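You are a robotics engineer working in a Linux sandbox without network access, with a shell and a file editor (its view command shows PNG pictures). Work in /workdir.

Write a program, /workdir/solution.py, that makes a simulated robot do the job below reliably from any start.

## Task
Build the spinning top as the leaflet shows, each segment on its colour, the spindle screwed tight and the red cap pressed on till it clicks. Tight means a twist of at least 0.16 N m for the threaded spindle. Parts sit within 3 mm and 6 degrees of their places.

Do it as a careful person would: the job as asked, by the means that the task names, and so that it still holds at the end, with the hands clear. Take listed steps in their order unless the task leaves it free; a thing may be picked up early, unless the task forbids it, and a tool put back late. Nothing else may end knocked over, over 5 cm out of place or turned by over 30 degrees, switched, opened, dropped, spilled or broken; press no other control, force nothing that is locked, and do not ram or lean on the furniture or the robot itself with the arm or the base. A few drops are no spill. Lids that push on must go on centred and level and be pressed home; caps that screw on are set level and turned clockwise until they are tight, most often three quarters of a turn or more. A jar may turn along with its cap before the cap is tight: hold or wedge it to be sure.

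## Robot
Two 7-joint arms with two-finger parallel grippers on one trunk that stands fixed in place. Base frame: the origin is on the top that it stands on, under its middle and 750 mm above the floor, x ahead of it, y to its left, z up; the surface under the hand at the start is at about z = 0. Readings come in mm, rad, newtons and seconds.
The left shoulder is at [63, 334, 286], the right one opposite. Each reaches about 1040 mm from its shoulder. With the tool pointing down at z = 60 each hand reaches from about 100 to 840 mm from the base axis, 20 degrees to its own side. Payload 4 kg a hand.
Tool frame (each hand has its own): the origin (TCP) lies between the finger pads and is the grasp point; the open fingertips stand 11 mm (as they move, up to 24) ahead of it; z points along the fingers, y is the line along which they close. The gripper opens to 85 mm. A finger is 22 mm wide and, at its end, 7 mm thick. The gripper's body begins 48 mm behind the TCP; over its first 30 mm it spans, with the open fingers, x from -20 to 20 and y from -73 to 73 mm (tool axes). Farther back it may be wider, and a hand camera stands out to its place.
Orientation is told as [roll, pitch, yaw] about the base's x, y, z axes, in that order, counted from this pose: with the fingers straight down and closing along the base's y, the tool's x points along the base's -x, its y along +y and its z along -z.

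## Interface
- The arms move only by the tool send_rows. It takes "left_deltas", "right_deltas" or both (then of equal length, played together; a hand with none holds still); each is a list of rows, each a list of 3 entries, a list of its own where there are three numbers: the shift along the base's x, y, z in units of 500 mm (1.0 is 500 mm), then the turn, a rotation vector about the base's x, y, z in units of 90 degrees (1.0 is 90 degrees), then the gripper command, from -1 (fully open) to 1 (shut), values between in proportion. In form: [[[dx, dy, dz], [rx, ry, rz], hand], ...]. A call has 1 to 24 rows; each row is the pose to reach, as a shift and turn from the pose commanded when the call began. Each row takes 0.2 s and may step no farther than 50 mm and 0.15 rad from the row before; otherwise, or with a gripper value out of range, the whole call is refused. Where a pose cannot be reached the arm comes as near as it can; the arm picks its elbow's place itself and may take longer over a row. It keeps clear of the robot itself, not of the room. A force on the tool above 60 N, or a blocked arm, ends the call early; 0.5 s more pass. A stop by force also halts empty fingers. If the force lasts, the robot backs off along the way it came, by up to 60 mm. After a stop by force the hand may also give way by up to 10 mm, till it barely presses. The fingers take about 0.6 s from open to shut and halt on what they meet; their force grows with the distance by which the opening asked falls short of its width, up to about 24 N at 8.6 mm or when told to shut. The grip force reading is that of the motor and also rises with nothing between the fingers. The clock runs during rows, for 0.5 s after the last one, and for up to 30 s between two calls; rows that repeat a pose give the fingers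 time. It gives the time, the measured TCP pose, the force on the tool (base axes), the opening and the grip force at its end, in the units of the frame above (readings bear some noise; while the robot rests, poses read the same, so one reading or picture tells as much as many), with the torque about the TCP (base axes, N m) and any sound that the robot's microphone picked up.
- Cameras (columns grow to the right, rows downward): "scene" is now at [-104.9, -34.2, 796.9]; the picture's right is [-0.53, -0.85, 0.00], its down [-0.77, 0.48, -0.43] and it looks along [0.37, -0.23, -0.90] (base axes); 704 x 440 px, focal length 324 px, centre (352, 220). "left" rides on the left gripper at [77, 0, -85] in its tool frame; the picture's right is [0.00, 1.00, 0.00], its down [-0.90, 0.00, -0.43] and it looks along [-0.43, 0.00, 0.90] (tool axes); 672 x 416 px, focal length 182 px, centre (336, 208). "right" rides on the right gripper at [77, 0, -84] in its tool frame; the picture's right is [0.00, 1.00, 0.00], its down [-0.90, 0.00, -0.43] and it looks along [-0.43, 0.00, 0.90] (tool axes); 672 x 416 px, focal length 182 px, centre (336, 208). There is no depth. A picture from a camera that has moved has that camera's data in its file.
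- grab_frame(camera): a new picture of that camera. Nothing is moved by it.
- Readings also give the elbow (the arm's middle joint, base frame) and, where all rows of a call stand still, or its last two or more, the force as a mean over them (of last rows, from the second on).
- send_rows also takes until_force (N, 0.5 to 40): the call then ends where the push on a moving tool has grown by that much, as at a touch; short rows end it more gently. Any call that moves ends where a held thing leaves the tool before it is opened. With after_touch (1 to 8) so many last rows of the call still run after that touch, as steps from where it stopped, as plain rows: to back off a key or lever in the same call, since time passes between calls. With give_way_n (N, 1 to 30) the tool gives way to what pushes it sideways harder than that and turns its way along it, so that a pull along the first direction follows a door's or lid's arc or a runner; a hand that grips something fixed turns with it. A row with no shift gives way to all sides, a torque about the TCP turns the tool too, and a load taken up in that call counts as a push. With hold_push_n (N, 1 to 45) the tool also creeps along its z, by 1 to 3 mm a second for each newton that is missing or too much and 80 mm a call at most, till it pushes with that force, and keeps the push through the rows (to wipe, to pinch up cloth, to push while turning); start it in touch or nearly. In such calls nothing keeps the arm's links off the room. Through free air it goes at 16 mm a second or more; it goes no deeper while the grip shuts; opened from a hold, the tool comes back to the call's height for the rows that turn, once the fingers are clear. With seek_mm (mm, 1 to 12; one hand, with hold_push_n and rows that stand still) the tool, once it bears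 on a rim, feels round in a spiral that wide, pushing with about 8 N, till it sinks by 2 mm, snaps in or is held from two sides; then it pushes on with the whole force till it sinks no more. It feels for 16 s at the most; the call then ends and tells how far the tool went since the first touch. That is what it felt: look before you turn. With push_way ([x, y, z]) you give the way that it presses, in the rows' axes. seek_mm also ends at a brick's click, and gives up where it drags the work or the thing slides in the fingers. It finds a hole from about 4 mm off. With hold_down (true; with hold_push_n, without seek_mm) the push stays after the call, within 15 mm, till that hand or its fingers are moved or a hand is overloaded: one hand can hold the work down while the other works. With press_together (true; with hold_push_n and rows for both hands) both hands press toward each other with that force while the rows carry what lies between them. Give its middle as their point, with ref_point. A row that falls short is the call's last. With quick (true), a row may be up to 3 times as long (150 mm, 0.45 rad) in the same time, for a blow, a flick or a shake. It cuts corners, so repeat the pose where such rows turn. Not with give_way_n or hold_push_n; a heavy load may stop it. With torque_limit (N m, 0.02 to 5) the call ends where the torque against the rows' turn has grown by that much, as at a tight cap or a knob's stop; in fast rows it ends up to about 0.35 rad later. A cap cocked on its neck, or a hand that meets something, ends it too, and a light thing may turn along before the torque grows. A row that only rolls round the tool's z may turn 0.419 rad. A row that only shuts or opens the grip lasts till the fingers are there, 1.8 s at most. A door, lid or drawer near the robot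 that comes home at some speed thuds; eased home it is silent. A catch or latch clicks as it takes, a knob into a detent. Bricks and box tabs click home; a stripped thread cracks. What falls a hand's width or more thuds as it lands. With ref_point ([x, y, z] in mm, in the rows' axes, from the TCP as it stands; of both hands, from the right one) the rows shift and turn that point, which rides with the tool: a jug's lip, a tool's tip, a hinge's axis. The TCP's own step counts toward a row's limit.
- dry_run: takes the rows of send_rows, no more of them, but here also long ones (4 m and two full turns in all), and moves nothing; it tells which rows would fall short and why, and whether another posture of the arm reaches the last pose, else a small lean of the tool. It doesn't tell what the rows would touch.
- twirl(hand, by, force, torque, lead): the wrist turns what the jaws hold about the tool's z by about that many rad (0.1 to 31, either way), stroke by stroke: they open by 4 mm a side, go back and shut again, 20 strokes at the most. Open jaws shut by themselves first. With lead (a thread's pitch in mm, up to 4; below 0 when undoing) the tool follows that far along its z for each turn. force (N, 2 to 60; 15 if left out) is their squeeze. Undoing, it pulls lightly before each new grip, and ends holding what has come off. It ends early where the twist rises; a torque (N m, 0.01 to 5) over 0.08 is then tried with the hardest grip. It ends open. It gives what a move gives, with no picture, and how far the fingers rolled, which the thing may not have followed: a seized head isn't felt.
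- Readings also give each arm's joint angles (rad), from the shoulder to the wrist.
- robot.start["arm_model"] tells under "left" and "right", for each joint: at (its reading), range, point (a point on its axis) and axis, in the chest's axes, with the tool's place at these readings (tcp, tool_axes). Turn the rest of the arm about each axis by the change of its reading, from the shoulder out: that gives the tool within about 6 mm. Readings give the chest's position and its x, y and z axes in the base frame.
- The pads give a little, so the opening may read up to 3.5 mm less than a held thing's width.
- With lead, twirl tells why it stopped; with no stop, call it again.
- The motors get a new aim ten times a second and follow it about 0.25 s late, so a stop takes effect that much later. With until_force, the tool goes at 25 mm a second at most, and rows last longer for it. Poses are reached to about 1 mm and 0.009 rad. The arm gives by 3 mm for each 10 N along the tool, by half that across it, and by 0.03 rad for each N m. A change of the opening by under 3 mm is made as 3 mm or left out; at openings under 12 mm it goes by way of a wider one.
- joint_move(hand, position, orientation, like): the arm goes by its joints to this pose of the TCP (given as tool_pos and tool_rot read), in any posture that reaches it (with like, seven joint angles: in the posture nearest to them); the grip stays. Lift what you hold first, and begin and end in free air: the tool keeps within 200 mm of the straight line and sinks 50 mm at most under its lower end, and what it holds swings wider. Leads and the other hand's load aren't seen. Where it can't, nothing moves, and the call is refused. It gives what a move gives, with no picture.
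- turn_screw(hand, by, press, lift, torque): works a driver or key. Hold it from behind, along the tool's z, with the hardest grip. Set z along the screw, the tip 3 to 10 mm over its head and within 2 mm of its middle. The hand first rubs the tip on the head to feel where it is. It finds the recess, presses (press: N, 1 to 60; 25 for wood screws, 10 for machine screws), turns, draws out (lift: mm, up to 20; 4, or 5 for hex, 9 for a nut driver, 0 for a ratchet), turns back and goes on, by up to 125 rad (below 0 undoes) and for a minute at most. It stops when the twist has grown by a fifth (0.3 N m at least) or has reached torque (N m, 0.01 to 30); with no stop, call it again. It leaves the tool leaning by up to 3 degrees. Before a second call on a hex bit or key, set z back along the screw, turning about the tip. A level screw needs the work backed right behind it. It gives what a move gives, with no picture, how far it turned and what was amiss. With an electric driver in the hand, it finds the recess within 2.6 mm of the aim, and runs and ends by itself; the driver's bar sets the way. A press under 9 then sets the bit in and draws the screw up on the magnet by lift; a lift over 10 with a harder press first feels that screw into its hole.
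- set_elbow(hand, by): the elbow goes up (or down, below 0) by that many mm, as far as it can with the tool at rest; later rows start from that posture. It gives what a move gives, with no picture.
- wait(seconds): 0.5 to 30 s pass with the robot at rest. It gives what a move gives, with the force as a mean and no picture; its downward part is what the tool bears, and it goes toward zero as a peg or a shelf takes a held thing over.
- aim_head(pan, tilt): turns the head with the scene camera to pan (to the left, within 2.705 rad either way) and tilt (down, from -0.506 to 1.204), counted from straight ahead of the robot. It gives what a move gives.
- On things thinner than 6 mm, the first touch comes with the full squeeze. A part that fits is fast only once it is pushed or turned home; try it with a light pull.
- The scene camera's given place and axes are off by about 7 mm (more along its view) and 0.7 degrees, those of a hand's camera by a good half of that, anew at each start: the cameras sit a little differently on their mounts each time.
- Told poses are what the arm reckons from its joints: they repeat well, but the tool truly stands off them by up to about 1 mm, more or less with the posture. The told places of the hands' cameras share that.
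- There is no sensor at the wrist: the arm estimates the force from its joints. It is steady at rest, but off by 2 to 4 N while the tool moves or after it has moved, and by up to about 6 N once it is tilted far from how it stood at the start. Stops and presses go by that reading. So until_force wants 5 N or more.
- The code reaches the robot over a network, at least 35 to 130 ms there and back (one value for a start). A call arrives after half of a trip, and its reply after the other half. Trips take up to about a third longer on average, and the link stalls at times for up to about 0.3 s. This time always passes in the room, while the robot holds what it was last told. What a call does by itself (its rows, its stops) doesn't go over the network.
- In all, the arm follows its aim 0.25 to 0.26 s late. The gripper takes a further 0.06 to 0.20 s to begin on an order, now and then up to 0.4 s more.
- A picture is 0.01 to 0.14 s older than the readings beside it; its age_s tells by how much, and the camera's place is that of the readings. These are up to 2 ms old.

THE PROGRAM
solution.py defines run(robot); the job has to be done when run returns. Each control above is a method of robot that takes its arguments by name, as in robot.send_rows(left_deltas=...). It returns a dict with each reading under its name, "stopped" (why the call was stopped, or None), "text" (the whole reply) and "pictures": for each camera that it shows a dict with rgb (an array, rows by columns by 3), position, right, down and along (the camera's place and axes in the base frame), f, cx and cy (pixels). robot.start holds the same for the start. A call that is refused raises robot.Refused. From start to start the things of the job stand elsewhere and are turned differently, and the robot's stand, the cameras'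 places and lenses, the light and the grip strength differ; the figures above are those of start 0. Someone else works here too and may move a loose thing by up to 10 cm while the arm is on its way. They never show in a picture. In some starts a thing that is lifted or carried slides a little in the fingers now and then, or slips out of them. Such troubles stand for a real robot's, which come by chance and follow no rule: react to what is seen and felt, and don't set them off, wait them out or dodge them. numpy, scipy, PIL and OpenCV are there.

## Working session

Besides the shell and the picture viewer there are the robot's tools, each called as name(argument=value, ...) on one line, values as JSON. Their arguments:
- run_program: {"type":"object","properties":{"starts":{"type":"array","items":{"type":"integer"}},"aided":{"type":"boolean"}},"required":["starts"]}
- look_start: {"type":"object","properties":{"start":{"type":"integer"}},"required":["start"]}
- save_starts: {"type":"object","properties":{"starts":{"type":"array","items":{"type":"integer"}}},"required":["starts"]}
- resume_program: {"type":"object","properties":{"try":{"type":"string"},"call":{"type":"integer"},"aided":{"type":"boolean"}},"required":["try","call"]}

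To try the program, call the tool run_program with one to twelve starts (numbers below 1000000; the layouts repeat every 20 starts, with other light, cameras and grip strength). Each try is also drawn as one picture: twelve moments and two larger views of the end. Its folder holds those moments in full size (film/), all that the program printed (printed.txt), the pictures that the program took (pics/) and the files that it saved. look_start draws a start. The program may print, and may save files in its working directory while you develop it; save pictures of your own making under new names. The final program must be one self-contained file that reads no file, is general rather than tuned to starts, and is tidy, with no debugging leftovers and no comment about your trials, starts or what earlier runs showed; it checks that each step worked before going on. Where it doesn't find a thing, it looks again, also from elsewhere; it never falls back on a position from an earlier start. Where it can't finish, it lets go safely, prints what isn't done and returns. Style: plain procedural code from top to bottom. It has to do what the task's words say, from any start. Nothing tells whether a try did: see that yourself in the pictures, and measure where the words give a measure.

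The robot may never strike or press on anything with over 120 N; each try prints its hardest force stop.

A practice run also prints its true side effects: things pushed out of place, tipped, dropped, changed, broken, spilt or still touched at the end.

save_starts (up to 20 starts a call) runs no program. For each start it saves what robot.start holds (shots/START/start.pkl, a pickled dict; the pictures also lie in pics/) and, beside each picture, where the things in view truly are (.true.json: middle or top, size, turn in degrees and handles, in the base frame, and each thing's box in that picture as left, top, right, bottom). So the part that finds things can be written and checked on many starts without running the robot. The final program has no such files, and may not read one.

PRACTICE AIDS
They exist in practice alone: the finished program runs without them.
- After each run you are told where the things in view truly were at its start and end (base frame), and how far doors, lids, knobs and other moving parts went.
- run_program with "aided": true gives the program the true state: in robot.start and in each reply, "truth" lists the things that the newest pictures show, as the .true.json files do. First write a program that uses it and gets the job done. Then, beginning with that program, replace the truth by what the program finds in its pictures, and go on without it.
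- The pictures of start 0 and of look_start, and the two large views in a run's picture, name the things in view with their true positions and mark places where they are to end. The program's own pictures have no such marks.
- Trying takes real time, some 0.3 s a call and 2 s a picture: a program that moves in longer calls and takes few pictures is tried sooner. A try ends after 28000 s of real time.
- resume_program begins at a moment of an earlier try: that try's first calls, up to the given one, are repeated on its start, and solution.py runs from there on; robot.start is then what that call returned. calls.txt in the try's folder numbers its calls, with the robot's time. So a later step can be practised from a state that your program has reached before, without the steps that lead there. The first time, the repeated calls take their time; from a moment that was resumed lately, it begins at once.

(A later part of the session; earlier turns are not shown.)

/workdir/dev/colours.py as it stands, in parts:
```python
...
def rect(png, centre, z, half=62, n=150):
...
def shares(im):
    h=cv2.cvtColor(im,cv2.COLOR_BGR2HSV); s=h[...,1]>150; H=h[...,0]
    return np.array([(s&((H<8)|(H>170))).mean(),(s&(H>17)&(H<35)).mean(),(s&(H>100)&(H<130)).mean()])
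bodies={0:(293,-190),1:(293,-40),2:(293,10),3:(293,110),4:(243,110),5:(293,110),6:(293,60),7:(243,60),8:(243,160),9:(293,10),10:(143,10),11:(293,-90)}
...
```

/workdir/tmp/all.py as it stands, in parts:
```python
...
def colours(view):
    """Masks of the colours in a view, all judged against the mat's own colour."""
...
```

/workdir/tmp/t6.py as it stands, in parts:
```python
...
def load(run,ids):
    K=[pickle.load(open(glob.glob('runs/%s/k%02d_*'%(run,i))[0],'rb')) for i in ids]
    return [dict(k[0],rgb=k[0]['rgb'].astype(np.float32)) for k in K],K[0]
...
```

resume_program(try="046_start402", call=305, aided=true)

```text
start 402: the program ran to its end; ended at 751 s after 210 calls; force stops 0; side effects: spin spindle is still touched; picture: runs/051_start402/film.png
truly, at the start (base frame, mm): ballast weight middle [387.0, 185.0, 13.0], turned -157.0 degrees; colour segment middle [422.0, 286.0, 10.0], turned 49.0 degrees; colour segment middle [185.0, 346.0, 10.0], turned -138.0 degrees; colour segment middle [62.0, 122.0, 10.0], turned -140.0 degrees; dome lid middle [338.0, -146.0, 18.0], turned -53.0 degrees; grip sleeve middle [284.0, 114.0, 19.0], turned 17.0 degrees; threaded spindle middle [106.0, -106.0, 10.0], turned 26.0 degrees; end cap middle [366.0, -344.0, 11.0], turned 107.0 degrees; leaflet middle [537.0, -25.0, 133.0], turned -90.0 degrees; spinning top body middle [293.0, 10.0, 62.0], turned -90.0 degrees
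truly, at the end (base frame, mm): ballast weight middle [293.0, 10.0, 69.0], turned 66.0 degrees; colour segment middle [290.0, -20.0, 75.0], turned -95.0 degrees; colour segment middle [320.0, 22.0, 75.0], turned 24.0 degrees; colour segment middle [269.0, 27.0, 75.0], turned 145.0 degrees; dome lid middle [293.0, 10.0, 87.0], turned 84.0 degrees; grip sleeve middle [284.0, 114.0, 19.0], turned 17.0 degrees; threaded spindle middle [293.0, 10.0, 138.0], turned -63.0 degrees; end cap middle [366.0, -344.0, 11.0], turned 107.0 degrees; spinning top body middle [293.0, 10.0, 63.0], turned -96.0 degrees; leaflet middle [537.0, -25.0, 133.0], turned -90.0 degrees; wafer cone middle [387.0, -732.0, 49.0], turned -90.0 degrees; wafer rim middle [277.0, -715.0, 9.0], turned -98.0 degrees; wafer cone middle [387.0, -800.0, 49.0], turned -90.0 degrees
grip 27.6 q7 -0.468 open torque -0.109 0.031
```

```bash
cd /workdir && cp tmp/final_ctx11a.py solution.py && cat > dev/tight2.py <<'EOF'
import json,glob,sys,numpy as np
for f in sorted(glob.glob('runs/*/tight.json')):
    if len(sys.argv)>1 and f.split('/')[1][:3]<sys.argv[1]: continue
    d=json.load(open(f)); o=np.array(d['out'],float)
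    cw=o[(o[:,1]==-1)]; ccw=o[(o[:,1]==1)&np.isfinite(o[:,4])]
    print(f, 'zero %.2f'%np.mean(d['zero']))
    for name,a in (('cw',cw),('ccw',ccw)):
        print('  ',name,' '.join('%d..%d: %.2f(%d)'%(lo,lo+3,a[(a[:,4]>=lo)&(a[:,4]<lo+4),2].mean(),((a[:,4]>=lo)&(a[:,4]<lo+4)).sum()) for lo in range(-6,30,4) if ((a[:,4]>=lo)&(a[:,4]<lo+4)).any()))
EOF
python3 dev/tight2.py
```

```text
runs/048_start523/tight.json zero 0.06
   cw -2..1: 0.49(13) 2..5: 0.45(10) 6..9: 0.37(8) 10..13: 0.31(8) 14..17: 0.27(7) 18..21: 0.11(14) 22..25: 0.14(3) 26..29: 0.21(3)
   ccw -6..-3: 0.03(5) -2..1: -0.07(12) 2..5: -0.24(3) 6..9: -0.15(3) 14..17: -0.03(3) 18..21: -0.08(3) 26..29: 0.00(1)
runs/049_start410/tight.json zero -0.05
   cw -2..1: 0.18(8) 2..5: 0.12(7) 6..9: 0.09(5) 10..13: 0.03(7) 14..17: -0.00(6) 18..21: -0.05(6) 22..25: -0.04(15)
   ccw -2..1: -0.13(15) 2..5: -0.28(3) 10..13: -0.20(3) 14..17: -0.13(3) 22..25: -0.15(6)
runs/050_start419/tight.json zero 0.05
   cw -2..1: 0.31(20) 2..5: 0.35(9) 6..9: 0.30(11) 10..13: 0.25(12) 14..17: 0.16(8) 18..21: 0.13(7) 22..25: 0.15(4) 26..29: 0.15(7)
   ccw -2..1: 0.03(17) 2..5: -0.07(3) 6..9: -0.02(2) 10..13: 0.05(1) 14..17: 0.01(3) 18..21: 0.04(2) 26..29: 0.14(2)
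runs/051_start402/tight.json zero -0.11
   cw -2..1: 0.25(10) 2..5: 0.18(10) 6..9: 0.16(6) 10..13: 0.02(7) 14..17: -0.02(6) 18..21: -0.05(6) 22..25: -0.07(14) 26..29: -0.05(5)
   ccw -2..1: -0.22(15) 2..5: -0.35(3) 6..9: -0.31(2) 10..13: -0.28(2) 14..17: -0.23(2) 18..21: -0.18(2) 22..25: -0.15(2) 26..29: -0.11(1)
```

```bash
cd /workdir && md5sum solution.py tmp/final_ctx11a.py && for d in runs/044_start11 runs/033_start216 runs/037_start5; do echo $d $(grep twirl $d/calls.txt | awk '{printf "%s ", $1}'); done; for d in runs/044_start11 runs/033_start216; do diff <(sed -n '/^def screw_tight/,/^def press_home/p' $d/solution.py | grep -v DEV) <(sed -n '/^def screw_tight/,/^def press_home/p' tmp/final_ctx11a.py); done
```

```text
01199c46009365ad4f6f30b0e5d47430  solution.py
01199c46009365ad4f6f30b0e5d47430  tmp/final_ctx11a.py
runs/044_start11 673 679 685 688 693 696 699
runs/033_start216 341 349 356 359 362
runs/037_start5 1110 1116 1123 1126 1129
```

```bash
cd /workdir && cp dev/probe_tight.py solution.py
```

```text
(no output)
```

resume_program(try="044_start11", call=699, aided=true)

```text
start 11: the program ran to its end; ended at 1404 s after 241 calls; force stops 0; side effects: spin spindle is still touched; picture: runs/052_start11/film.png
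truly, at the start (base frame, mm): ballast weight middle [389.0, -21.0, 13.0], turned 178.0 degrees; colour segment middle [203.0, 286.0, 10.0], turned -56.0 degrees; colour segment middle [211.0, 130.0, 10.0], turned -167.0 degrees; colour segment middle [306.0, 61.0, 10.0], turned 171.0 degrees; dome lid middle [48.0, -180.0, 18.0], turned 140.0 degrees; grip sleeve middle [309.0, -280.0, 19.0], turned -6.0 degrees; threaded spindle middle [372.0, -342.0, 10.0], turned -106.0 degrees; end cap middle [395.0, -121.0, 11.0], turned -117.0 degrees; leaflet middle [547.0, -87.0, 133.0], turned -86.0 degrees; spinning top body middle [293.0, -90.0, 62.0], turned -90.0 degrees
truly, at the end (base frame, mm): ballast weight middle [292.0, -90.0, 69.0], turned 171.0 degrees; colour segment middle [290.0, -120.0, 75.0], turned -95.0 degrees; colour segment middle [320.0, -77.0, 75.0], turned 25.0 degrees; colour segment middle [268.0, -74.0, 75.0], turned 145.0 degrees; dome lid middle [293.0, -90.0, 87.0], turned 85.0 degrees; grip sleeve middle [309.0, -280.0, 19.0], turned -6.0 degrees; threaded spindle middle [293.0, -90.0, 138.0], turned -48.0 degrees; end cap middle [395.0, -121.0, 11.0], turned -117.0 degrees; spinning top body middle [293.0, -90.0, 63.0], turned -95.0 degrees; leaflet middle [547.0, -87.0, 133.0], turned -86.0 degrees
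grip 20.7 q7 -0.084 open torque 0.012 0.03
```

resume_program(try="033_start216", call=362, aided=true)

```text
start 216: the program ran to its end; ended at 855 s after 241 calls; force stops 0; side effects: spin spindle is still touched; picture: runs/053_start216/film.png
truly, at the start (base frame, mm): ballast weight middle [190.0, 384.0, 13.0], turned 61.0 degrees; colour segment middle [172.0, 236.0, 10.0], turned -43.0 degrees; colour segment middle [526.0, 326.0, 10.0], turned -74.0 degrees; colour segment middle [370.0, 227.0, 10.0], turned 163.0 degrees; dome lid middle [376.0, -400.0, 18.0], turned -57.0 degrees; grip sleeve middle [187.0, -154.0, 19.0], turned 176.0 degrees; threaded spindle middle [292.0, -206.0, 10.0], turned -54.0 degrees; end cap middle [222.0, -211.0, 11.0], turned -95.0 degrees; leaflet middle [568.0, -18.0, 133.0], turned -93.0 degrees; spinning top body middle [293.0, 10.0, 62.0], turned -90.0 degrees
truly, at the end (base frame, mm): ballast weight middle [293.0, 10.0, 69.0], turned 99.0 degrees; colour segment middle [290.0, -20.0, 75.0], turned -95.0 degrees; colour segment middle [320.0, 23.0, 75.0], turned 25.0 degrees; colour segment middle [269.0, 27.0, 75.0], turned 145.0 degrees; dome lid middle [293.0, 10.0, 87.0], turned 85.0 degrees; grip sleeve middle [187.0, -154.0, 19.0], turned 176.0 degrees; threaded spindle middle [293.0, 10.0, 138.0], turned 51.0 degrees; end cap middle [222.0, -211.0, 11.0], turned -95.0 degrees; spinning top body middle [293.0, 10.0, 63.0], turned -95.0 degrees; leaflet middle [568.0, -18.0, 133.0], turned -93.0 degrees
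grip 21.8 q7 0.031 open torque 0.13 0.058
```

```bash
cd /workdir && cp tmp/final_ctx11a.py solution.py && md5sum solution.py && python3 dev/tight2.py 052
```

```text
01199c46009365ad4f6f30b0e5d47430  solution.py
runs/052_start11/tight.json zero 0.01
   cw -2..1: 0.19(36) 2..5: 0.28(23) 6..9: 0.30(4) 10..13: 0.17(2) 14..17: 0.19(3) 18..21: 0.25(3) 22..25: 0.24(2) 26..29: 0.25(5)
   ccw -2..1: 0.08(23) 2..5: -0.03(3) 6..9: -0.07(1) 14..17: 0.17(1) 18..21: 0.12(1) 26..29: 0.19(1)
runs/053_start216/tight.json zero 0.13
   cw -2..1: 0.32(25) 2..5: 0.37(11) 6..9: 0.26(13) 10..13: 0.22(12) 14..17: 0.20(4) 18..21: 0.20(4) 22..25: 0.15(5) 26..29: 0.20(4)
   ccw -2..1: 0.03(19) 2..5: -0.07(2) 6..9: 0.01(2) 10..13: 0.01(2) 14..17: 0.12(2) 18..21: 0.10(1) 22..25: 0.14(1) 26..29: 0.10(1)
```

```bash
cd /workdir && python3 - <<'EOF'
import json,numpy as np,glob
# model: reading = drifting bias + sign * (drag + slope * max(0, seat - angle)), only where the spindle moves
for f in sorted(glob.glob('runs/*/tight.json')):
    o=np.array(json.load(open(f))['out'],float); t=np.arange(len(o))
    ang=np.interp(t,t[np.isfinite(o[:,4])],o[np.isfinite(o[:,4]),4])
    moving=np.r_[False,(np.diff(ang)*o[1:,1])>=1]&(np.roll(ang,-1)!=ang)|np.r_[False,(np.diff(ang)*o[1:,1])>=2]
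    s=-o[moving,1]; a=ang[moving]; y=o[moving,2]; tt=t[moving]
    K=0.06**2*np.exp(-abs(tt[:,None]-tt)/8.0)+0.035**2*np.eye(len(tt))+1; W=np.linalg.inv(K)
    best=None
    for seat in np.arange(4,30,0.5):
        A=np.c_[s,s*np.maximum(0,seat-a)]; C=np.linalg.inv(A.T@W@A); c=C@A.T@W@y; r=y-A@c
        v=np.array([1,seat]); cand=(r@W@r,seat,c,v@c,np.sqrt(v@C@v))
        if best is None or cand[0]<best[0]: best=cand
    print(f.split('/')[1],'n',moving.sum(),'seat %.1f deg before end, drag %.3f slope %.4f -> twist at end %.2f +- %.2f'%(best[1],*best[2],best[3],best[4]))
EOF
```

```text
048_start523 n 78 seat 25.0 deg before end, drag 0.062 slope 0.0094 -> twist at end 0.30 +- 0.02
049_start410 n 65 seat 17.5 deg before end, drag 0.047 slope 0.0079 -> twist at end 0.19 +- 0.02
050_start419 n 69 seat 29.0 deg before end, drag -0.007 slope 0.0067 -> twist at end 0.19 +- 0.02
051_start402 n 74 seat 29.0 deg before end, drag -0.017 slope 0.0110 -> twist at end 0.30 +- 0.02
052_start11 n 29 seat 15.0 deg before end, drag 0.018 slope 0.0058 -> twist at end 0.10 +- 0.03
053_start216 n 61 seat 17.0 deg before end, drag 0.035 slope 0.0114 -> twist at end 0.23 +- 0.03
```

```bash
cd /workdir && python3 - <<'EOF'
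import json,numpy as np
for f in ('runs/052_start11/tight.json','runs/053_start216/tight.json'):
    d=json.load(open(f)); print(f, np.round(d['zero'],2))
    last=None
    for o in d['out']:
        if (o[0],o[1])!=last: print('\n ', 'cw ' if o[1]<0 else 'ccw', end=' '); last=(o[0],o[1])
        print('%s/%s:%.2f'%('%d'%o[4] if o[4]==o[4] else '?','%d'%(o[5]+90) if o[5]==o[5] else '?',o[2]),end=' ')
    print()
EOF
grep -n "twirl" runs/044_start11/log.txt | cut -c1-200; cat dev/exp_tw2.py
```

```text
runs/052_start11/tight.json [-0.04 -0.01 -0.03  0.03  0.05  0.04  0.03  0.01  0.04  0.03 -0.02]

  ccw -1/1:-0.07 0/1:-0.08 0/2:-0.06 1/4:0.11 0/5:0.06 0/5:0.04 ?/?:0.08 1/5:0.04 ?/?:0.07 1/5:0.21 ?/?:0.26 1/5:0.16 ?/?:-0.01 3/5:-0.07 
  cw  3/3:0.17 2/2:0.12 3/-1:0.24 3/-3:0.23 2/-3:0.30 3/-4:0.24 3/-5:0.34 2/-5:0.32 2/-5:0.32 2/-5:0.31 2/-5:0.28 2/-5:0.29 1/-5:0.25 1/-5:0.25 1/-5:0.15 1/-5:0.08 1/-5:0.02 1/-5:0.00 1/-5:-0.07 1/-5:-0.07 1/-5:0.01 1/-5:0.03 1/-5:0.03 1/-5:0.08 0/-5:0.13 0/-5:0.17 
  ccw 1/-3:0.11 1/0:0.28 1/3:0.23 0/5:0.10 0/5:0.16 0/5:0.17 ?/?:0.11 1/5:0.05 ?/?:-0.06 1/5:-0.06 ?/?:-0.10 1/5:-0.05 ?/?:-0.03 2/5:-0.03 
  cw  2/3:0.09 2/1:0.09 2/-1:0.07 1/-3:0.07 2/-5:0.23 1/-5:0.32 1/-5:0.29 1/-5:0.25 1/-5:0.22 1/-5:0.25 1/-5:0.29 1/-5:0.26 1/-5:0.26 1/-5:0.29 1/-5:0.22 1/-5:0.29 0/-5:0.38 0/-5:0.36 0/-5:0.31 0/-5:0.22 0/-5:0.26 0/-5:0.20 0/-5:0.19 0/-5:0.23 0/-5:0.20 0/-5:0.26 
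  ccw -1/-2:0.11 -1/1:0.08 -1/4:0.14 0/5:0.09 0/5:-0.03 3/5:0.01 ?/?:-0.05 9/5:-0.07 ?/?:0.07 15/5:0.17 ?/?:0.13 21/5:0.12 ?/?:0.19 27/5:0.19 
  cw  27/3:0.19 27/1:0.24 27/-1:0.29 27/-3:0.27 27/-5:0.26 25/-5:0.24 23/-5:0.24 21/-5:0.25 20/-5:0.26 18/-5:0.23 17/-5:0.22 15/-5:0.15 14/-5:0.20 12/-5:0.13 11/-5:0.20 9/-5:0.30 8/-5:0.27 7/-5:0.28 6/-5:0.33 4/-5:0.36 4/-5:0.38 3/-5:0.48 3/-5:0.36 3/-5:0.38 2/-5:0.46 2/-5:0.38 
runs/053_start216/tight.json [0.1  0.07 0.13 0.1  0.1  0.28 0.17 0.16 0.16 0.07 0.09]

  ccw 1/1:0.13 0/4:-0.05 1/4:-0.12 1/4:0.06 0/5:0.08 1/5:-0.07 ?/?:-0.02 4/5:-0.15 ?/?:-0.05 10/5:0.02 ?/?:-0.01 16/5:0.07 ?/?:0.17 22/5:0.14 
  cw  22/3:0.09 22/1:0.15 22/-1:0.19 20/-1:0.12 18/-1:0.23 16/-1:0.26 14/-1:0.23 12/-1:0.27 11/-1:0.18 10/-2:0.18 9/-2:0.33 8/-3:0.23 8/-4:0.22 7/-5:0.28 6/-5:0.31 5/-5:0.32 4/-5:0.44 3/-5:0.42 2/-5:0.35 1/-5:0.39 1/-5:0.34 1/-5:0.24 1/-5:0.35 1/-5:0.32 1/-5:0.34 1/-5:0.16 
  ccw 0/-2:0.18 0/1:0.07 0/4:0.19 1/5:-0.16 1/5:-0.09 1/5:-0.08 ?/?:-0.02 1/5:0.06 ?/?:0.14 1/5:-0.05 ?/?:-0.22 6/5:-0.04 ?/?:0.02 12/5:0.00 
  cw  13/3:0.15 12/1:0.22 13/-1:0.18 13/-3:0.18 11/-3:0.37 10/-3:0.24 8/-3:0.16 8/-4:0.22 7/-5:0.36 6/-5:0.29 5/-5:0.28 4/-5:0.34 2/-5:0.42 2/-5:0.40 1/-5:0.36 1/-5:0.41 1/-5:0.36 1/-5:0.28 1/-5:0.34 1/-5:0.30 1/-5:0.32 1/-5:0.33 1/-5:0.32 1/-5:0.31 0/-5:0.39 0/-5:0.37 
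  ccw 0/-2:0.16 1/0:0.22 0/3:0.15 0/4:0.00 0/5:-0.14 2/5:0.01 ?/?:-0.17 8/5:0.06 ?/?:-0.03 14/5:0.16 ?/?:0.19 20/5:0.10 ?/?:0.02 26/5:0.10 
  cw  27/3:0.23 27/1:0.27 27/-1:0.09 27/-3:0.19 25/-3:0.14 22/-3:0.19 21/-3:0.16 19/-3:0.27 17/-3:0.19 15/-3:0.13 13/-3:0.22 11/-3:0.20 10/-3:0.24 9/-4:0.18 9/-5:0.22 8/-5:0.21 6/-5:0.38 5/-5:0.26 4/-5:0.43 3/-5:0.38 1/-5:0.31 0/-5:0.32 0/-5:0.28 0/-5:0.31 0/-5:0.36 0/-5:0.30 
184:    > twirl [('fingers rolled', 16.406), ('strokes', 6)] 1101.1
185:  twirl 0.08 None 16.4 [292.9  -90.9  136.2   -1.48  -0.01] [0.464, 0.855, -1.068, 1.623, 0.801, 1.154, 2.889] [(115.0, 142.0), (-92.0, 62.0)]
186:    > twirl [('fingers rolled', 16.406), ('strokes', 6)] 1175.2
187:  twirl 0.08 None 16.4 [292.8  -90.5  134.3   -1.48  -0.01] [0.463, 0.857, -1.07, 1.63, 0.81, 1.148, 2.889] [(-105.0, 138.0), (-91.0, 62.0)]
188:    > twirl [('fingers rolled', 4.974), ('strokes', 4)] 1214.9
189:  twirl 0.08 the twist at the wrist rose to the torque asked for 5.0 [292.6  -90.1  132.2    1.47  -0.  ] [1.011, 0.59, -0.084, 1.649, 0.065, 0.904, 0.55] [(-35.0, 137.0), (-90.0, 62.0)]
190:    > twirl [('fingers rolled', 0.803), ('strokes', 2)] 1232.2
191:  twirl 0.25 None 0.8 [292.7  -90.3  133.2    1.44   0.  ] [0.902, 0.6, -0.25, 1.649, 0.182, 0.908, 0.476] [(-48.0, 138.0), (-95.0, 63.0)]
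192:    > twirl [('fingers rolled', 0.593), ('strokes', 2)] 1251.3
193:  twirl 0.23 the twist at the wrist rose to the torque asked for 0.6 [292.8  -89.8  131.9   -4.61   0.  ] [0.929, 0.599, -0.206, 1.651, 0.148, 0.902, 0.278] [(-46.0, 137.0), (-92.0, 63.0)]
194:    > twirl [('fingers rolled', 0.803), ('strokes', 2)] 1269.2
195:  twirl 0.23 None 0.8 [292.8  -89.9  133.2    1.49   0.  ] [0.841, 0.614, -0.344, 1.646, 0.25, 0.918, 0.375] [(-49.0, 138.0), (-95.0, 63.0)]
196:    > twirl [('fingers rolled', 0.576), ('strokes', 2)] 1285.7
197:  twirl 0.21000000000000002 the twist at the wrist rose to the torque asked for 0.6 [292.8 -90.1 132.2  -4.6  -0. ] [0.871, 0.613, -0.3, 1.642, 0.218, 0.92, 0.208] [(-46.0, 137.0), (-91.0, 62.0)]
import numpy as np
HAND="right"; Y0=6
def run(robot):
    r=robot.start; p0=np.array(r[HAND+"_tool_pos"]); y0=r[HAND+"_tool_rot"][2]
    def show(tag,r):
        t=robot.grab_frame(camera=HAND)["truth"]; s=[x for x in t if "spindle" in x["name"]][0]; b=[x for x in t if "body" in x["name"]][0]
        print(tag,r["stopped"],r["fingers rolled"],r["strokes"],"total",(Y0-s["yaw"]+b["yaw"])%360,"body",b["yaw"],b["centre"][2],r["clock"])
    def rows(rs,**k): return robot.send_rows(**{HAND+"_deltas":rs},**k)
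    def back(r):
        d=p0-r[HAND+"_tool_pos"]; a=(y0-r[HAND+"_tool_rot"][2]-1.3+np.pi)%(2*np.pi)-np.pi+1.3; n=int(abs(a)/0.3)+1
        return rows([[(d*k/n/500).tolist(),[0,0,float(a*k/n/(np.pi/2))],0.1] for k in range(1,n+1)])
    r=robot.twirl(hand=HAND,by=31.0,force=20.0,torque=0.08,lead=1.25); show("down",r)
    for by,f,tq in [(0.8,20,0.25)]*3+[(0.8,20,0.2)]*4+[(0.8,60,0.2)]*3+[(0.8,20,0.18)]*3+[(1.5,20,0.22)]*3:
        r=back(r); r=robot.twirl(hand=HAND,by=by,force=float(f),torque=tq,lead=1.25); show("by %.1f f %d tq %.2f"%(by,f,tq),r)
```

```bash
cd /workdir && cat > dev/probe_tight2.py <<'EOF'
import numpy as np
Z = [0, 0, 0]
def run(robot):
    r = robot.start
    hand = min(("left", "right"), key=lambda h: r[h + "_tool_pos"][2])
    T = lambda r: r[hand + "_wrist_torque"][2]
    def rows(rs): return robot.send_rows(**{hand + "_deltas": rs})
    def turn(deg, grip=1.0):
        n = int(np.ceil(abs(deg) / 3))
        return rows([[Z, [0, 0, deg * (i + 1) / n / 90], grip] for i in range(n)])
    def rel():
        t = robot.grab_frame(camera=hand)["truth"]
        y = lambda n: [k["yaw"] for k in t if n in k["name"]]
        return (y("spindle")[0] - y("body")[0]), y("body")[0]
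    wrapd = lambda a: (a + 180) % 360 - 180
    final, _ = rel()
    print("fingers only", [T(rows([[Z, Z, g]])) for g in (0.1, -0.2, 0.1, -0.2, 0.1, -0.2, 0.1)], "waits", [T(robot.wait(seconds=1)) for _ in range(4)])
    turn(25, 0.1)
    for deg in list(range(6, 34, 2)) + list(range(7, 21, 2)):
        t0 = T(rows([[Z, Z, 1.0]]))
        t1 = T(turn(-deg)); a, b = rel()
        t2 = T(rows([[Z, Z, 0.1]]))
        print("turn %d: loaded-open %.2f  angle %d body %d" % (deg, t1 - t2, wrapd(a - final), b + 90), end=" | ")
        turn(deg, 0.1)
EOF
cp dev/probe_tight2.py solution.py
```

```text
(no output)
```

resume_program(try="044_start11", call=699, aided=true)

```text
start 11: the program ran to its end; ended at 1423 s after 118 calls; force stops 0; side effects: none; picture: runs/054_start11/film.png
truly, at the start (base frame, mm): ballast weight middle [389.0, -21.0, 13.0], turned 178.0 degrees; colour segment middle [203.0, 286.0, 10.0], turned -56.0 degrees; colour segment middle [211.0, 130.0, 10.0], turned -167.0 degrees; colour segment middle [306.0, 61.0, 10.0], turned 171.0 degrees; dome lid middle [48.0, -180.0, 18.0], turned 140.0 degrees; grip sleeve middle [309.0, -280.0, 19.0], turned -6.0 degrees; threaded spindle middle [372.0, -342.0, 10.0], turned -106.0 degrees; end cap middle [395.0, -121.0, 11.0], turned -117.0 degrees; leaflet middle [547.0, -87.0, 133.0], turned -86.0 degrees; spinning top body middle [293.0, -90.0, 62.0], turned -90.0 degrees
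truly, at the end (base frame, mm): ballast weight middle [293.0, -90.0, 69.0], turned 171.0 degrees; colour segment middle [290.0, -120.0, 75.0], turned -95.0 degrees; colour segment middle [320.0, -77.0, 75.0], turned 25.0 degrees; colour segment middle [268.0, -73.0, 75.0], turned 145.0 degrees; dome lid middle [293.0, -90.0, 87.0], turned 85.0 degrees; grip sleeve middle [309.0, -280.0, 19.0], turned -6.0 degrees; threaded spindle middle [293.0, -90.0, 138.0], turned -54.0 degrees; end cap middle [395.0, -121.0, 11.0], turned -117.0 degrees; spinning top body middle [293.0, -90.0, 63.0], turned -95.0 degrees; leaflet middle [547.0, -87.0, 133.0], turned -86.0 degrees
fingers only [0.07, 0.07, 0.07, 0.07, 0.07, 0.07, 0.07] waits [0.07, 0.07, 0.07, 0.06]
turn 6: loaded-open 0.12  angle 0 body -5 | turn 8: loaded-open 0.27  angle 0 body -5 | turn 10: loaded-open 0.17  angle -1 body -5 | turn 12: loaded-open 0.16  angle -1 body -5 | turn 14: loaded-open 0.12  angle -1 body -5 | turn 16: loaded-open 0.13  angle -1 body -5 | turn 18: loaded-open 0.06  angle -1 body -5 | turn 20: loaded-open 0.09  angle -1 body -5 | turn 22: loaded-open 0.06  angle -2 body -5 | turn 24: loaded-open 0.09  angle -2 body -5 | turn 26: loaded-open 0.14  angle -2 body -5 | turn 28: loaded-open 0.19  angle -2 body -5 | turn 30: loaded-open 0.20  angle -3 body -5 | turn 32: loaded-open 0.20  angle -3 body -5 | turn 7: loaded-open 0.12  angle -3 body -5 | turn 9: loaded-open 0.20  angle -3 body -5 | turn 11: loaded-open 0.23  angle -3 body -5 | turn 13: loaded-open 0.01  angle -3 body -5 | turn 15: loaded-open 0.17  angle -4 body -5 | turn 17: loaded-open 0.13  angle -4 body -5 | turn 19: loaded-open 0.18  angle -4 body -5 |
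```

```bash
cd /workdir && cp tmp/final_ctx11a.py solution.py && md5sum solution.py
```

```text
01199c46009365ad4f6f30b0e5d47430  solution.py
```

run_program(starts=[604,605,606,607,608,609,610,611,612,613,614,615])

```text
start 604: the program ran to its end; ended at 1068 s after 553 calls; force stops 0; side effects: none; picture: runs/055_start604/film.png
truly, at the start (base frame, mm): ballast weight middle [326.0, 278.0, 13.0], turned 11.0 degrees; colour segment middle [412.0, 384.0, 10.0], turned 122.0 degrees; colour segment middle [192.0, 333.0, 10.0], turned 115.0 degrees; colour segment middle [125.0, 121.0, 10.0], turned -114.0 degrees; dome lid middle [250.0, -51.0, 18.0], turned 117.0 degrees; grip sleeve middle [274.0, -170.0, 19.0], turned -9.0 degrees; threaded spindle middle [302.0, -301.0, 10.0], turned -143.0 degrees; end cap middle [347.0, -227.0, 11.0], turned -62.0 degrees; spinning top body middle [243.0, 110.0, 62.0], turned -90.0 degrees; leaflet middle [518.0, 49.0, 133.0], turned -77.0 degrees
truly, at the end (base frame, mm): ballast weight middle [244.0, 110.0, 68.0], turned -28.0 degrees; colour segment middle [243.0, 80.0, 74.0], turned -90.0 degrees; colour segment middle [269.0, 126.0, 74.0], turned 30.0 degrees; colour segment middle [218.0, 125.0, 74.0], turned 150.0 degrees; dome lid middle [243.0, 110.0, 86.0], turned -90.0 degrees; grip sleeve middle [243.0, 110.0, 139.0], turned 124.0 degrees; threaded spindle middle [243.0, 110.0, 137.0], turned -8.0 degrees; end cap middle [243.0, 110.0, 172.0], turned 76.0 degrees; wafer cone middle [337.0, -632.0, 49.0], turned -90.0 degrees; wafer cone middle [337.0, -700.0, 49.0], turned -90.0 degrees; wafer rim middle [227.0, -615.0, 9.0], turned -98.0 degrees; wooden cone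 stand middle [337.0, -700.0, 33.0], turned -90.0 degrees; wafer cone middle [337.0, -768.0, 49.0], turned -90.0 degrees
Setback: the ballast slipped out of the fingers
Setback: the lid slipped out of the fingers
The top is built.

start 605: the program ran to its end; ended at 882 s after 460 calls; force stops 0; side effects: none; picture: runs/055_start605/film.png
truly, at the start (base frame, mm): ballast weight middle [379.0, 275.0, 13.0], turned -48.0 degrees; colour segment middle [249.0, 312.0, 10.0], turned -143.0 degrees; colour segment middle [405.0, 391.0, 10.0], turned -120.0 degrees; colour segment middle [263.0, 455.0, 10.0], turned -52.0 degrees; dome lid middle [373.0, -49.0, 18.0], turned -18.0 degrees; grip sleeve middle [246.0, -148.0, 19.0], turned -13.0 degrees; threaded spindle middle [160.0, 68.0, 10.0], turned -56.0 degrees; end cap middle [364.0, -172.0, 11.0], turned 160.0 degrees; leaflet middle [576.0, 101.0, 133.0], turned -93.0 degrees; spinning top body middle [293.0, 110.0, 62.0], turned -90.0 degrees
truly, at the end (base frame, mm): ballast weight middle [294.0, 110.0, 69.0], turned -130.0 degrees; colour segment middle [292.0, 80.0, 74.0], turned -92.0 degrees; colour segment middle [320.0, 124.0, 74.0], turned 28.0 degrees; colour segment middle [268.0, 126.0, 75.0], turned 148.0 degrees; dome lid middle [293.0, 110.0, 86.0], turned -92.0 degrees; grip sleeve middle [293.0, 109.0, 139.0], turned 128.0 degrees; threaded spindle middle [293.0, 110.0, 137.0], turned 5.0 degrees; end cap middle [293.0, 110.0, 172.0], turned -58.0 degrees; wafer cone middle [387.0, -632.0, 49.0], turned -90.0 degrees; wafer rim middle [277.0, -615.0, 9.0], turned -98.0 degrees; wafer cone middle [387.0, -700.0, 49.0], turned -90.0 degrees; wooden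 cone stand middle [387.0, -700.0, 33.0], turned -90.0 degrees; wafer cone middle [387.0, -768.0, 49.0], turned -90.0 degrees
Setback: the ballast is not where it was seen
The top is built.

start 606: the program ran to its end; ended at 851 s after 426 calls; force stops 0; side effects: none; picture: runs/055_start606/film.png
truly, at the start (base frame, mm): ballast weight middle [170.0, 300.0, 13.0], turned 121.0 degrees; colour segment middle [329.0, 473.0, 10.0], turned 143.0 degrees; colour segment middle [95.0, 197.0, 10.0], turned -172.0 degrees; colour segment middle [298.0, 255.0, 10.0], turned 95.0 degrees; dome lid middle [528.0, -287.0, 18.0], turned -90.0 degrees; grip sleeve middle [325.0, -168.0, 19.0], turned -144.0 degrees; threaded spindle middle [219.0, -21.0, 10.0], turned 111.0 degrees; end cap middle [246.0, -141.0, 11.0], turned -32.0 degrees; leaflet middle [518.0, 162.0, 133.0], turned -79.0 degrees; spinning top body middle [293.0, 60.0, 62.0], turned -90.0 degrees
truly, at the end (base frame, mm): ballast weight middle [292.0, 60.0, 68.0], turned -119.0 degrees; colour segment middle [292.0, 30.0, 74.0], turned -90.0 degrees; colour segment middle [318.0, 75.0, 74.0], turned 29.0 degrees; colour segment middle [267.0, 75.0, 74.0], turned 150.0 degrees; dome lid middle [293.0, 60.0, 86.0], turned 30.0 degrees; grip sleeve middle [294.0, 60.0, 139.0], turned -5.0 degrees; threaded spindle middle [293.0, 60.0, 137.0], turned 39.0 degrees; end cap middle [293.0, 60.0, 172.0], turned 106.0 degrees; wafer cone middle [387.0, -682.0, 49.0], turned -90.0 degrees; wafer rim middle [277.0, -665.0, 9.0], turned -98.0 degrees; wafer cone middle [387.0, -750.0, 49.0], turned -90.0 degrees; wooden cone stand middle [387.0, -750.0, 33.0], turned -90.0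 degrees; wafer cone middle [387.0, -818.0, 49.0], turned -90.0 degrees
The top is built.

start 607: the program ran to its end; ended at 885 s after 456 calls; force stops 0; side effects: none; picture: runs/055_start607/film.png
truly, at the start (base frame, mm): ballast weight middle [273.0, 209.0, 13.0], turned -172.0 degrees; colour segment middle [173.0, 201.0, 10.0], turned -148.0 degrees; colour segment middle [275.0, 311.0, 10.0], turned 57.0 degrees; colour segment middle [225.0, 419.0, 10.0], turned 60.0 degrees; dome lid middle [129.0, -113.0, 18.0], turned 115.0 degrees; grip sleeve middle [258.0, -250.0, 19.0], turned 111.0 degrees; threaded spindle middle [346.0, -83.0, 10.0], turned -22.0 degrees; end cap middle [148.0, -309.0, 11.0], turned 69.0 degrees; leaflet middle [516.0, 62.0, 133.0], turned -89.0 degrees; spinning top body middle [243.0, 60.0, 62.0], turned -90.0 degrees
truly, at the end (base frame, mm): ballast weight middle [244.0, 60.0, 68.0], turned 54.0 degrees; colour segment middle [242.0, 30.0, 74.0], turned -91.0 degrees; colour segment middle [270.0, 75.0, 74.0], turned 29.0 degrees; colour segment middle [218.0, 75.0, 74.0], turned 149.0 degrees; dome lid middle [243.0, 60.0, 86.0], turned -91.0 degrees; grip sleeve middle [243.0, 60.0, 139.0], turned -125.0 degrees; threaded spindle middle [243.0, 60.0, 137.0], turned 56.0 degrees; end cap middle [243.0, 60.0, 172.0], turned 110.0 degrees; wafer cone middle [337.0, -682.0, 49.0], turned -90.0 degrees; wafer cone middle [337.0, -750.0, 49.0], turned -90.0 degrees; wafer rim middle [227.0, -665.0, 9.0], turned -98.0 degrees; wooden cone stand middle [337.0, -750.0, 33.0], turned -90.0 degrees; wafer cone middle [337.0, -818.0, 49.0], turned -90.0 degrees
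The top is built.

start 608: the program ran to its end; ended at 1180 s after 623 calls; force stops 0; side effects: none; picture: runs/055_start608/film.png
truly, at the start (base frame, mm): ballast weight middle [174.0, 323.0, 13.0], turned -120.0 degrees; colour segment middle [314.0, 362.0, 10.0], turned -135.0 degrees; colour segment middle [259.0, -27.0, 10.0], turned -140.0 degrees; dome lid middle [65.0, -170.0, 18.0], turned -84.0 degrees; grip sleeve middle [209.0, 49.0, 19.0], turned -123.0 degrees; threaded spindle middle [307.0, -180.0, 10.0], turned -56.0 degrees; end cap middle [288.0, -251.0, 11.0], turned 5.0 degrees; leaflet middle [495.0, 187.0, 133.0], turned -94.0 degrees; spinning top body middle [243.0, 160.0, 62.0], turned -90.0 degrees
truly, at the end (base frame, mm): ballast weight middle [243.0, 160.0, 68.0], turned 5.0 degrees; colour segment middle [242.0, 130.0, 74.0], turned -90.0 degrees; colour segment middle [269.0, 175.0, 74.0], turned 30.0 degrees; colour segment middle [217.0, 175.0, 74.0], turned 149.0 degrees; dome lid middle [243.0, 160.0, 86.0], turned -30.0 degrees; grip sleeve middle [243.0, 160.0, 139.0], turned 28.0 degrees; threaded spindle middle [243.0, 160.0, 137.0], turned 54.0 degrees; end cap middle [243.0, 160.0, 172.0], turned 141.0 degrees; wafer cone middle [337.0, -582.0, 49.0], turned -90.0 degrees; wafer cone middle [337.0, -650.0, 49.0], turned -90.0 degrees; wafer rim middle [227.0, -565.0, 9.0], turned -98.0 degrees; wooden cone stand middle [337.0, -650.0, 33.0], turned -90.0 degrees; wafer cone middle [337.0, -718.0, 49.0], turned -90.0 degrees
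Setback: the lid slipped out of the fingers
Setback: the lid is not where it was seen
Setback: the lid slipped out of the fingers
The top is built.

start 609: the program ran to its end; ended at 802 s after 392 calls; force stops 0; side effects: none; picture: runs/055_start609/film.png
truly, at the start (base frame, mm): ballast weight middle [65.0, 133.0, 13.0], turned 54.0 degrees; colour segment middle [164.0, 83.0, 10.0], turned -86.0 degrees; colour segment middle [305.0, 254.0, 10.0], turned 103.0 degrees; colour segment middle [486.0, 245.0, 10.0], turned -117.0 degrees; dome lid middle [164.0, -134.0, 18.0], turned -147.0 degrees; grip sleeve middle [361.0, -269.0, 19.0], turned -37.0 degrees; threaded spindle middle [291.0, -120.0, 10.0], turned 138.0 degrees; end cap middle [306.0, -256.0, 11.0], turned -91.0 degrees; spinning top body middle [293.0, 10.0, 62.0], turned -90.0 degrees; leaflet middle [566.0, -28.0, 133.0], turned -90.0 degrees
truly, at the end (base frame, mm): ballast weight middle [292.0, 10.0, 68.0], turned -65.0 degrees; colour segment middle [292.0, -19.0, 74.0], turned -91.0 degrees; colour segment middle [319.0, 25.0, 74.0], turned 29.0 degrees; colour segment middle [268.0, 26.0, 75.0], turned 149.0 degrees; dome lid middle [293.0, 10.0, 86.0], turned 28.0 degrees; grip sleeve middle [294.0, 10.0, 139.0], turned -77.0 degrees; threaded spindle middle [293.0, 10.0, 137.0], turned 65.0 degrees; end cap middle [293.0, 10.0, 172.0], turned 26.0 degrees; wafer cone middle [387.0, -732.0, 49.0], turned -90.0 degrees; wafer rim middle [277.0, -715.0, 9.0], turned -98.0 degrees; wafer cone middle [387.0, -800.0, 49.0], turned -90.0 degrees
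The top is built.

start 610: the program ran to its end; ended at 1125 s after 546 calls; force stops 0; side effects: none; picture: runs/055_start610/film.png
truly, at the start (base frame, mm): ballast weight middle [22.0, 174.0, 13.0], turned 8.0 degrees; colour segment middle [259.0, 217.0, 10.0], turned -3.0 degrees; colour segment middle [132.0, 235.0, 10.0], turned -70.0 degrees; colour segment middle [203.0, 102.0, 10.0], turned -90.0 degrees; dome lid middle [264.0, -422.0, 18.0], turned -169.0 degrees; grip sleeve middle [-68.0, -240.0, 19.0], turned 8.0 degrees; threaded spindle middle [102.0, -126.0, 10.0], turned -97.0 degrees; end cap middle [184.0, -286.0, 11.0], turned 52.0 degrees; leaflet middle [418.0, 40.0, 133.0], turned -96.0 degrees; spinning top body middle [143.0, 10.0, 62.0], turned -90.0 degrees
truly, at the end (base frame, mm): ballast weight middle [143.0, 11.0, 68.0], turned -133.0 degrees; colour segment middle [144.0, -20.0, 74.0], turned -90.0 degrees; colour segment middle [169.0, 25.0, 74.0], turned 30.0 degrees; colour segment middle [117.0, 25.0, 74.0], turned 151.0 degrees; dome lid middle [143.0, 10.0, 86.0], turned 90.0 degrees; grip sleeve middle [144.0, 10.0, 139.0], turned 115.0 degrees; threaded spindle middle [143.0, 10.0, 137.0], turned -151.0 degrees; end cap middle [143.0, 10.0, 172.0], turned -2.0 degrees; wafer cone middle [237.0, -732.0, 49.0], turned -90.0 degrees; wafer cone middle [237.0, -800.0, 49.0], turned -90.0 degrees; wafer rim middle [127.0, -715.0, 9.0], turned -98.0 degrees; wooden cone stand middle [237.0, -800.0, 33.0], turned -90.0 degrees
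Setback: the ballast slipped out of the fingers
Setback: the yellow slipped out of the fingers
The top is built.

start 611: the program ran to its end; ended at 730 s after 365 calls; force stops 0; side effects: none; picture: runs/055_start611/film.png
truly, at the start (base frame, mm): ballast weight middle [389.0, -21.0, 13.0], turned 178.0 degrees; colour segment middle [203.0, 286.0, 10.0], turned -56.0 degrees; colour segment middle [211.0, 130.0, 10.0], turned -167.0 degrees; colour segment middle [306.0, 61.0, 10.0], turned 171.0 degrees; dome lid middle [48.0, -180.0, 18.0], turned 140.0 degrees; grip sleeve middle [309.0, -280.0, 19.0], turned -6.0 degrees; threaded spindle middle [372.0, -342.0, 10.0], turned -106.0 degrees; end cap middle [395.0, -121.0, 11.0], turned -117.0 degrees; leaflet middle [547.0, -87.0, 133.0], turned -86.0 degrees; spinning top body middle [293.0, -90.0, 62.0], turned -90.0 degrees
truly, at the end (base frame, mm): ballast weight middle [293.0, -90.0, 68.0], turned -71.0 degrees; colour segment middle [292.0, -119.0, 74.0], turned -91.0 degrees; colour segment middle [319.0, -76.0, 74.0], turned 29.0 degrees; colour segment middle [267.0, -75.0, 74.0], turned 149.0 degrees; dome lid middle [293.0, -90.0, 86.0], turned -91.0 degrees; grip sleeve middle [294.0, -90.0, 139.0], turned 118.0 degrees; threaded spindle middle [293.0, -90.0, 137.0], turned -113.0 degrees; end cap middle [293.0, -90.0, 172.0], turned -28.0 degrees
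The top is built.

start 612: the program ran to its end; ended at 719 s after 356 calls; force stops 0; side effects: none; picture: runs/055_start612/film.png
truly, at the start (base frame, mm): ballast weight middle [371.0, 122.0, 13.0], turned 5.0 degrees; colour segment middle [382.0, 285.0, 10.0], turned 71.0 degrees; colour segment middle [377.0, 429.0, 10.0], turned 58.0 degrees; colour segment middle [193.0, 297.0, 10.0], turned 15.0 degrees; dome lid middle [287.0, -141.0, 18.0], turned -93.0 degrees; grip sleeve middle [200.0, -281.0, 19.0], turned -117.0 degrees; threaded spindle middle [368.0, -357.0, 10.0], turned 134.0 degrees; end cap middle [288.0, -258.0, 11.0], turned 106.0 degrees; leaflet middle [576.0, -9.0, 133.0], turned -101.0 degrees; spinning top body middle [293.0, 10.0, 62.0], turned -90.0 degrees
truly, at the end (base frame, mm): colour segment middle [292.0, -20.0, 74.0], turned -91.0 degrees; colour segment middle [319.0, 24.0, 74.0], turned 29.0 degrees; colour segment middle [267.0, 25.0, 74.0], turned 149.0 degrees; dome lid middle [293.0, 10.0, 86.0], turned 29.0 degrees; grip sleeve middle [293.0, 10.0, 139.0], turned -135.0 degrees; threaded spindle middle [293.0, 10.0, 137.0], turned 38.0 degrees; end cap middle [293.0, 10.0, 172.0], turned -39.0 degrees; wafer cone middle [387.0, -732.0, 49.0], turned -90.0 degrees; wafer rim middle [277.0, -715.0, 9.0], turned -98.0 degrees; wafer cone middle [387.0, -800.0, 49.0], turned -90.0 degrees
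The top is built.

start 613: the program ran to its end; ended at 823 s after 424 calls; force stops 0; side effects: none; picture: runs/055_start613/film.png
truly, at the start (base frame, mm): ballast weight middle [322.0, 76.0, 13.0], turned 96.0 degrees; colour segment middle [390.0, 188.0, 10.0], turned 90.0 degrees; colour segment middle [113.0, 105.0, 10.0], turned -98.0 degrees; colour segment middle [140.0, -26.0, 10.0], turned -62.0 degrees; dome lid middle [289.0, -425.0, 18.0], turned -101.0 degrees; threaded spindle middle [131.0, -240.0, 10.0], turned -123.0 degrees; end cap middle [259.0, -282.0, 11.0], turned 29.0 degrees; leaflet middle [533.0, -141.0, 133.0], turned -91.0 degrees; spinning top body middle [293.0, -90.0, 62.0], turned -90.0 degrees
truly, at the end (base frame, mm): ballast weight middle [293.0, -91.0, 68.0], turned -139.0 degrees; colour segment middle [293.0, -120.0, 74.0], turned -90.0 degrees; colour segment middle [318.0, -75.0, 74.0], turned 30.0 degrees; colour segment middle [267.0, -75.0, 74.0], turned 150.0 degrees; dome lid middle [293.0, -90.0, 86.0], turned 90.0 degrees; grip sleeve middle [293.0, -89.0, 139.0], turned 23.0 degrees; threaded spindle middle [293.0, -90.0, 137.0], turned 30.0 degrees; end cap middle [293.0, -90.0, 172.0], turned 146.0 degrees
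The top is built.

start 614: the program ran to its end; ended at 1253 s after 658 calls; force stops 0; side effects: none; picture: runs/055_start614/film.png
truly, at the start (base frame, mm): ballast weight middle [315.0, 250.0, 13.0], turned -173.0 degrees; colour segment middle [190.0, 302.0, 10.0], turned 157.0 degrees; colour segment middle [343.0, 453.0, 10.0], turned 35.0 degrees; colour segment middle [388.0, 136.0, 10.0], turned 10.0 degrees; dome lid middle [312.0, -82.0, 18.0], turned -42.0 degrees; grip sleeve middle [188.0, 156.0, 19.0], turned 143.0 degrees; threaded spindle middle [180.0, -176.0, 10.0], turned 131.0 degrees; end cap middle [491.0, -169.0, 11.0], turned 142.0 degrees; spinning top body middle [293.0, 110.0, 62.0], turned -90.0 degrees; leaflet middle [565.0, 154.0, 133.0], turned -95.0 degrees
truly, at the end (base frame, mm): colour segment middle [292.0, 80.0, 75.0], turned -92.0 degrees; colour segment middle [320.0, 124.0, 75.0], turned 28.0 degrees; colour segment middle [268.0, 125.0, 75.0], turned 147.0 degrees; dome lid middle [293.0, 110.0, 86.0], turned 88.0 degrees; grip sleeve middle [293.0, 110.0, 139.0], turned 30.0 degrees; threaded spindle middle [293.0, 110.0, 137.0], turned 45.0 degrees; end cap middle [293.0, 110.0, 172.0], turned 73.0 degrees; wafer cone middle [387.0, -632.0, 49.0], turned -90.0 degrees; wafer rim middle [277.0, -615.0, 9.0], turned -98.0 degrees; wafer cone middle [387.0, -700.0, 49.0], turned -90.0 degrees; wooden cone stand middle [387.0, -700.0, 33.0], turned -90.0 degrees; wafer cone middle [387.0, -768.0, 49.0], turned -90.0 degrees
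Setback: the ballast slipped out of the fingers
Setback: the cap slipped out of the fingers
The top is built.

start 615: the program ran to its end; ended at 782 s after 384 calls; force stops 0; side effects: none; picture: runs/055_start615/film.png
truly, at the start (base frame, mm): ballast weight middle [359.0, 59.0, 13.0], turned 103.0 degrees; colour segment middle [371.0, 472.0, 10.0], turned 124.0 degrees; colour segment middle [169.0, 303.0, 10.0], turned -129.0 degrees; dome lid middle [146.0, -6.0, 18.0], turned -12.0 degrees; grip sleeve middle [248.0, -218.0, 19.0], turned -96.0 degrees; threaded spindle middle [255.0, 88.0, 10.0], turned -129.0 degrees; end cap middle [333.0, -186.0, 11.0], turned -56.0 degrees; spinning top body middle [293.0, 210.0, 62.0], turned -90.0 degrees; leaflet middle [558.0, 178.0, 133.0], turned -83.0 degrees
truly, at the end (base frame, mm): ballast weight middle [293.0, 210.0, 68.0], turned -23.0 degrees; colour segment middle [292.0, 180.0, 75.0], turned -92.0 degrees; colour segment middle [319.0, 225.0, 74.0], turned 28.0 degrees; colour segment middle [268.0, 226.0, 74.0], turned 149.0 degrees; dome lid middle [293.0, 210.0, 86.0], turned 88.0 degrees; grip sleeve middle [293.0, 210.0, 139.0], turned 50.0 degrees; threaded spindle middle [293.0, 210.0, 137.0], turned 7.0 degrees; end cap middle [293.0, 210.0, 172.0], turned 90.0 degrees; wafer cone middle [387.0, -532.0, 49.0], turned -90.0 degrees; wafer cone middle [387.0, -600.0, 49.0], turned -90.0 degrees; wafer cone middle [387.0, -668.0, 49.0], turned -90.0 degrees; wafer rim middle [277.0, -515.0, 9.0], turned -98.0 degrees; wooden cone stand middle [387.0, -600.0, 33.0], turned -90.0 degrees
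The top is built.
```

```bash
cd /workdir && export BODIES='{12:(293,10),13:(293,-90),14:(293,110),15:(293,210),16:(293,10),17:(293,110),18:(293,-40),19:(293,10)}' && python3 dev/colours.py 055 && python3 - <<'EOF'
import sys; sys.argv=['x','055']
exec(open('dev/colours.py').read().split('cols=[]')[0])
rows=[]
for s in (612,614):
    d='runs/055_start%d'%s
    pics=sorted([p for p in glob.glob(d+'/pics/*.png') if 'scene' not in p], key=lambda p:int(os.path.basename(p).split('_')[0]))
    rs=[(p,)+rect(p,bodies[s%20],68,n=200) for p in pics[2:]]; rs=[r[1] for r in rs if r[1] is not None and r[2]<215 and (r[1].sum(-1)==0).mean()<0.02]
    k=int(np.argmax([shares(r).min() for r in rs[7:]]))+7
    pick=rs[max(0,k-5):k+1]; pick=[pick[0]*0]*(6-len(pick))+pick
    rows.append(np.hstack(pick))
cv2.imwrite('tmp/ballast055.png',np.clip(1.3*np.vstack(rows),0,255).astype(np.uint8))
EOF
```

```text
(no output)
```

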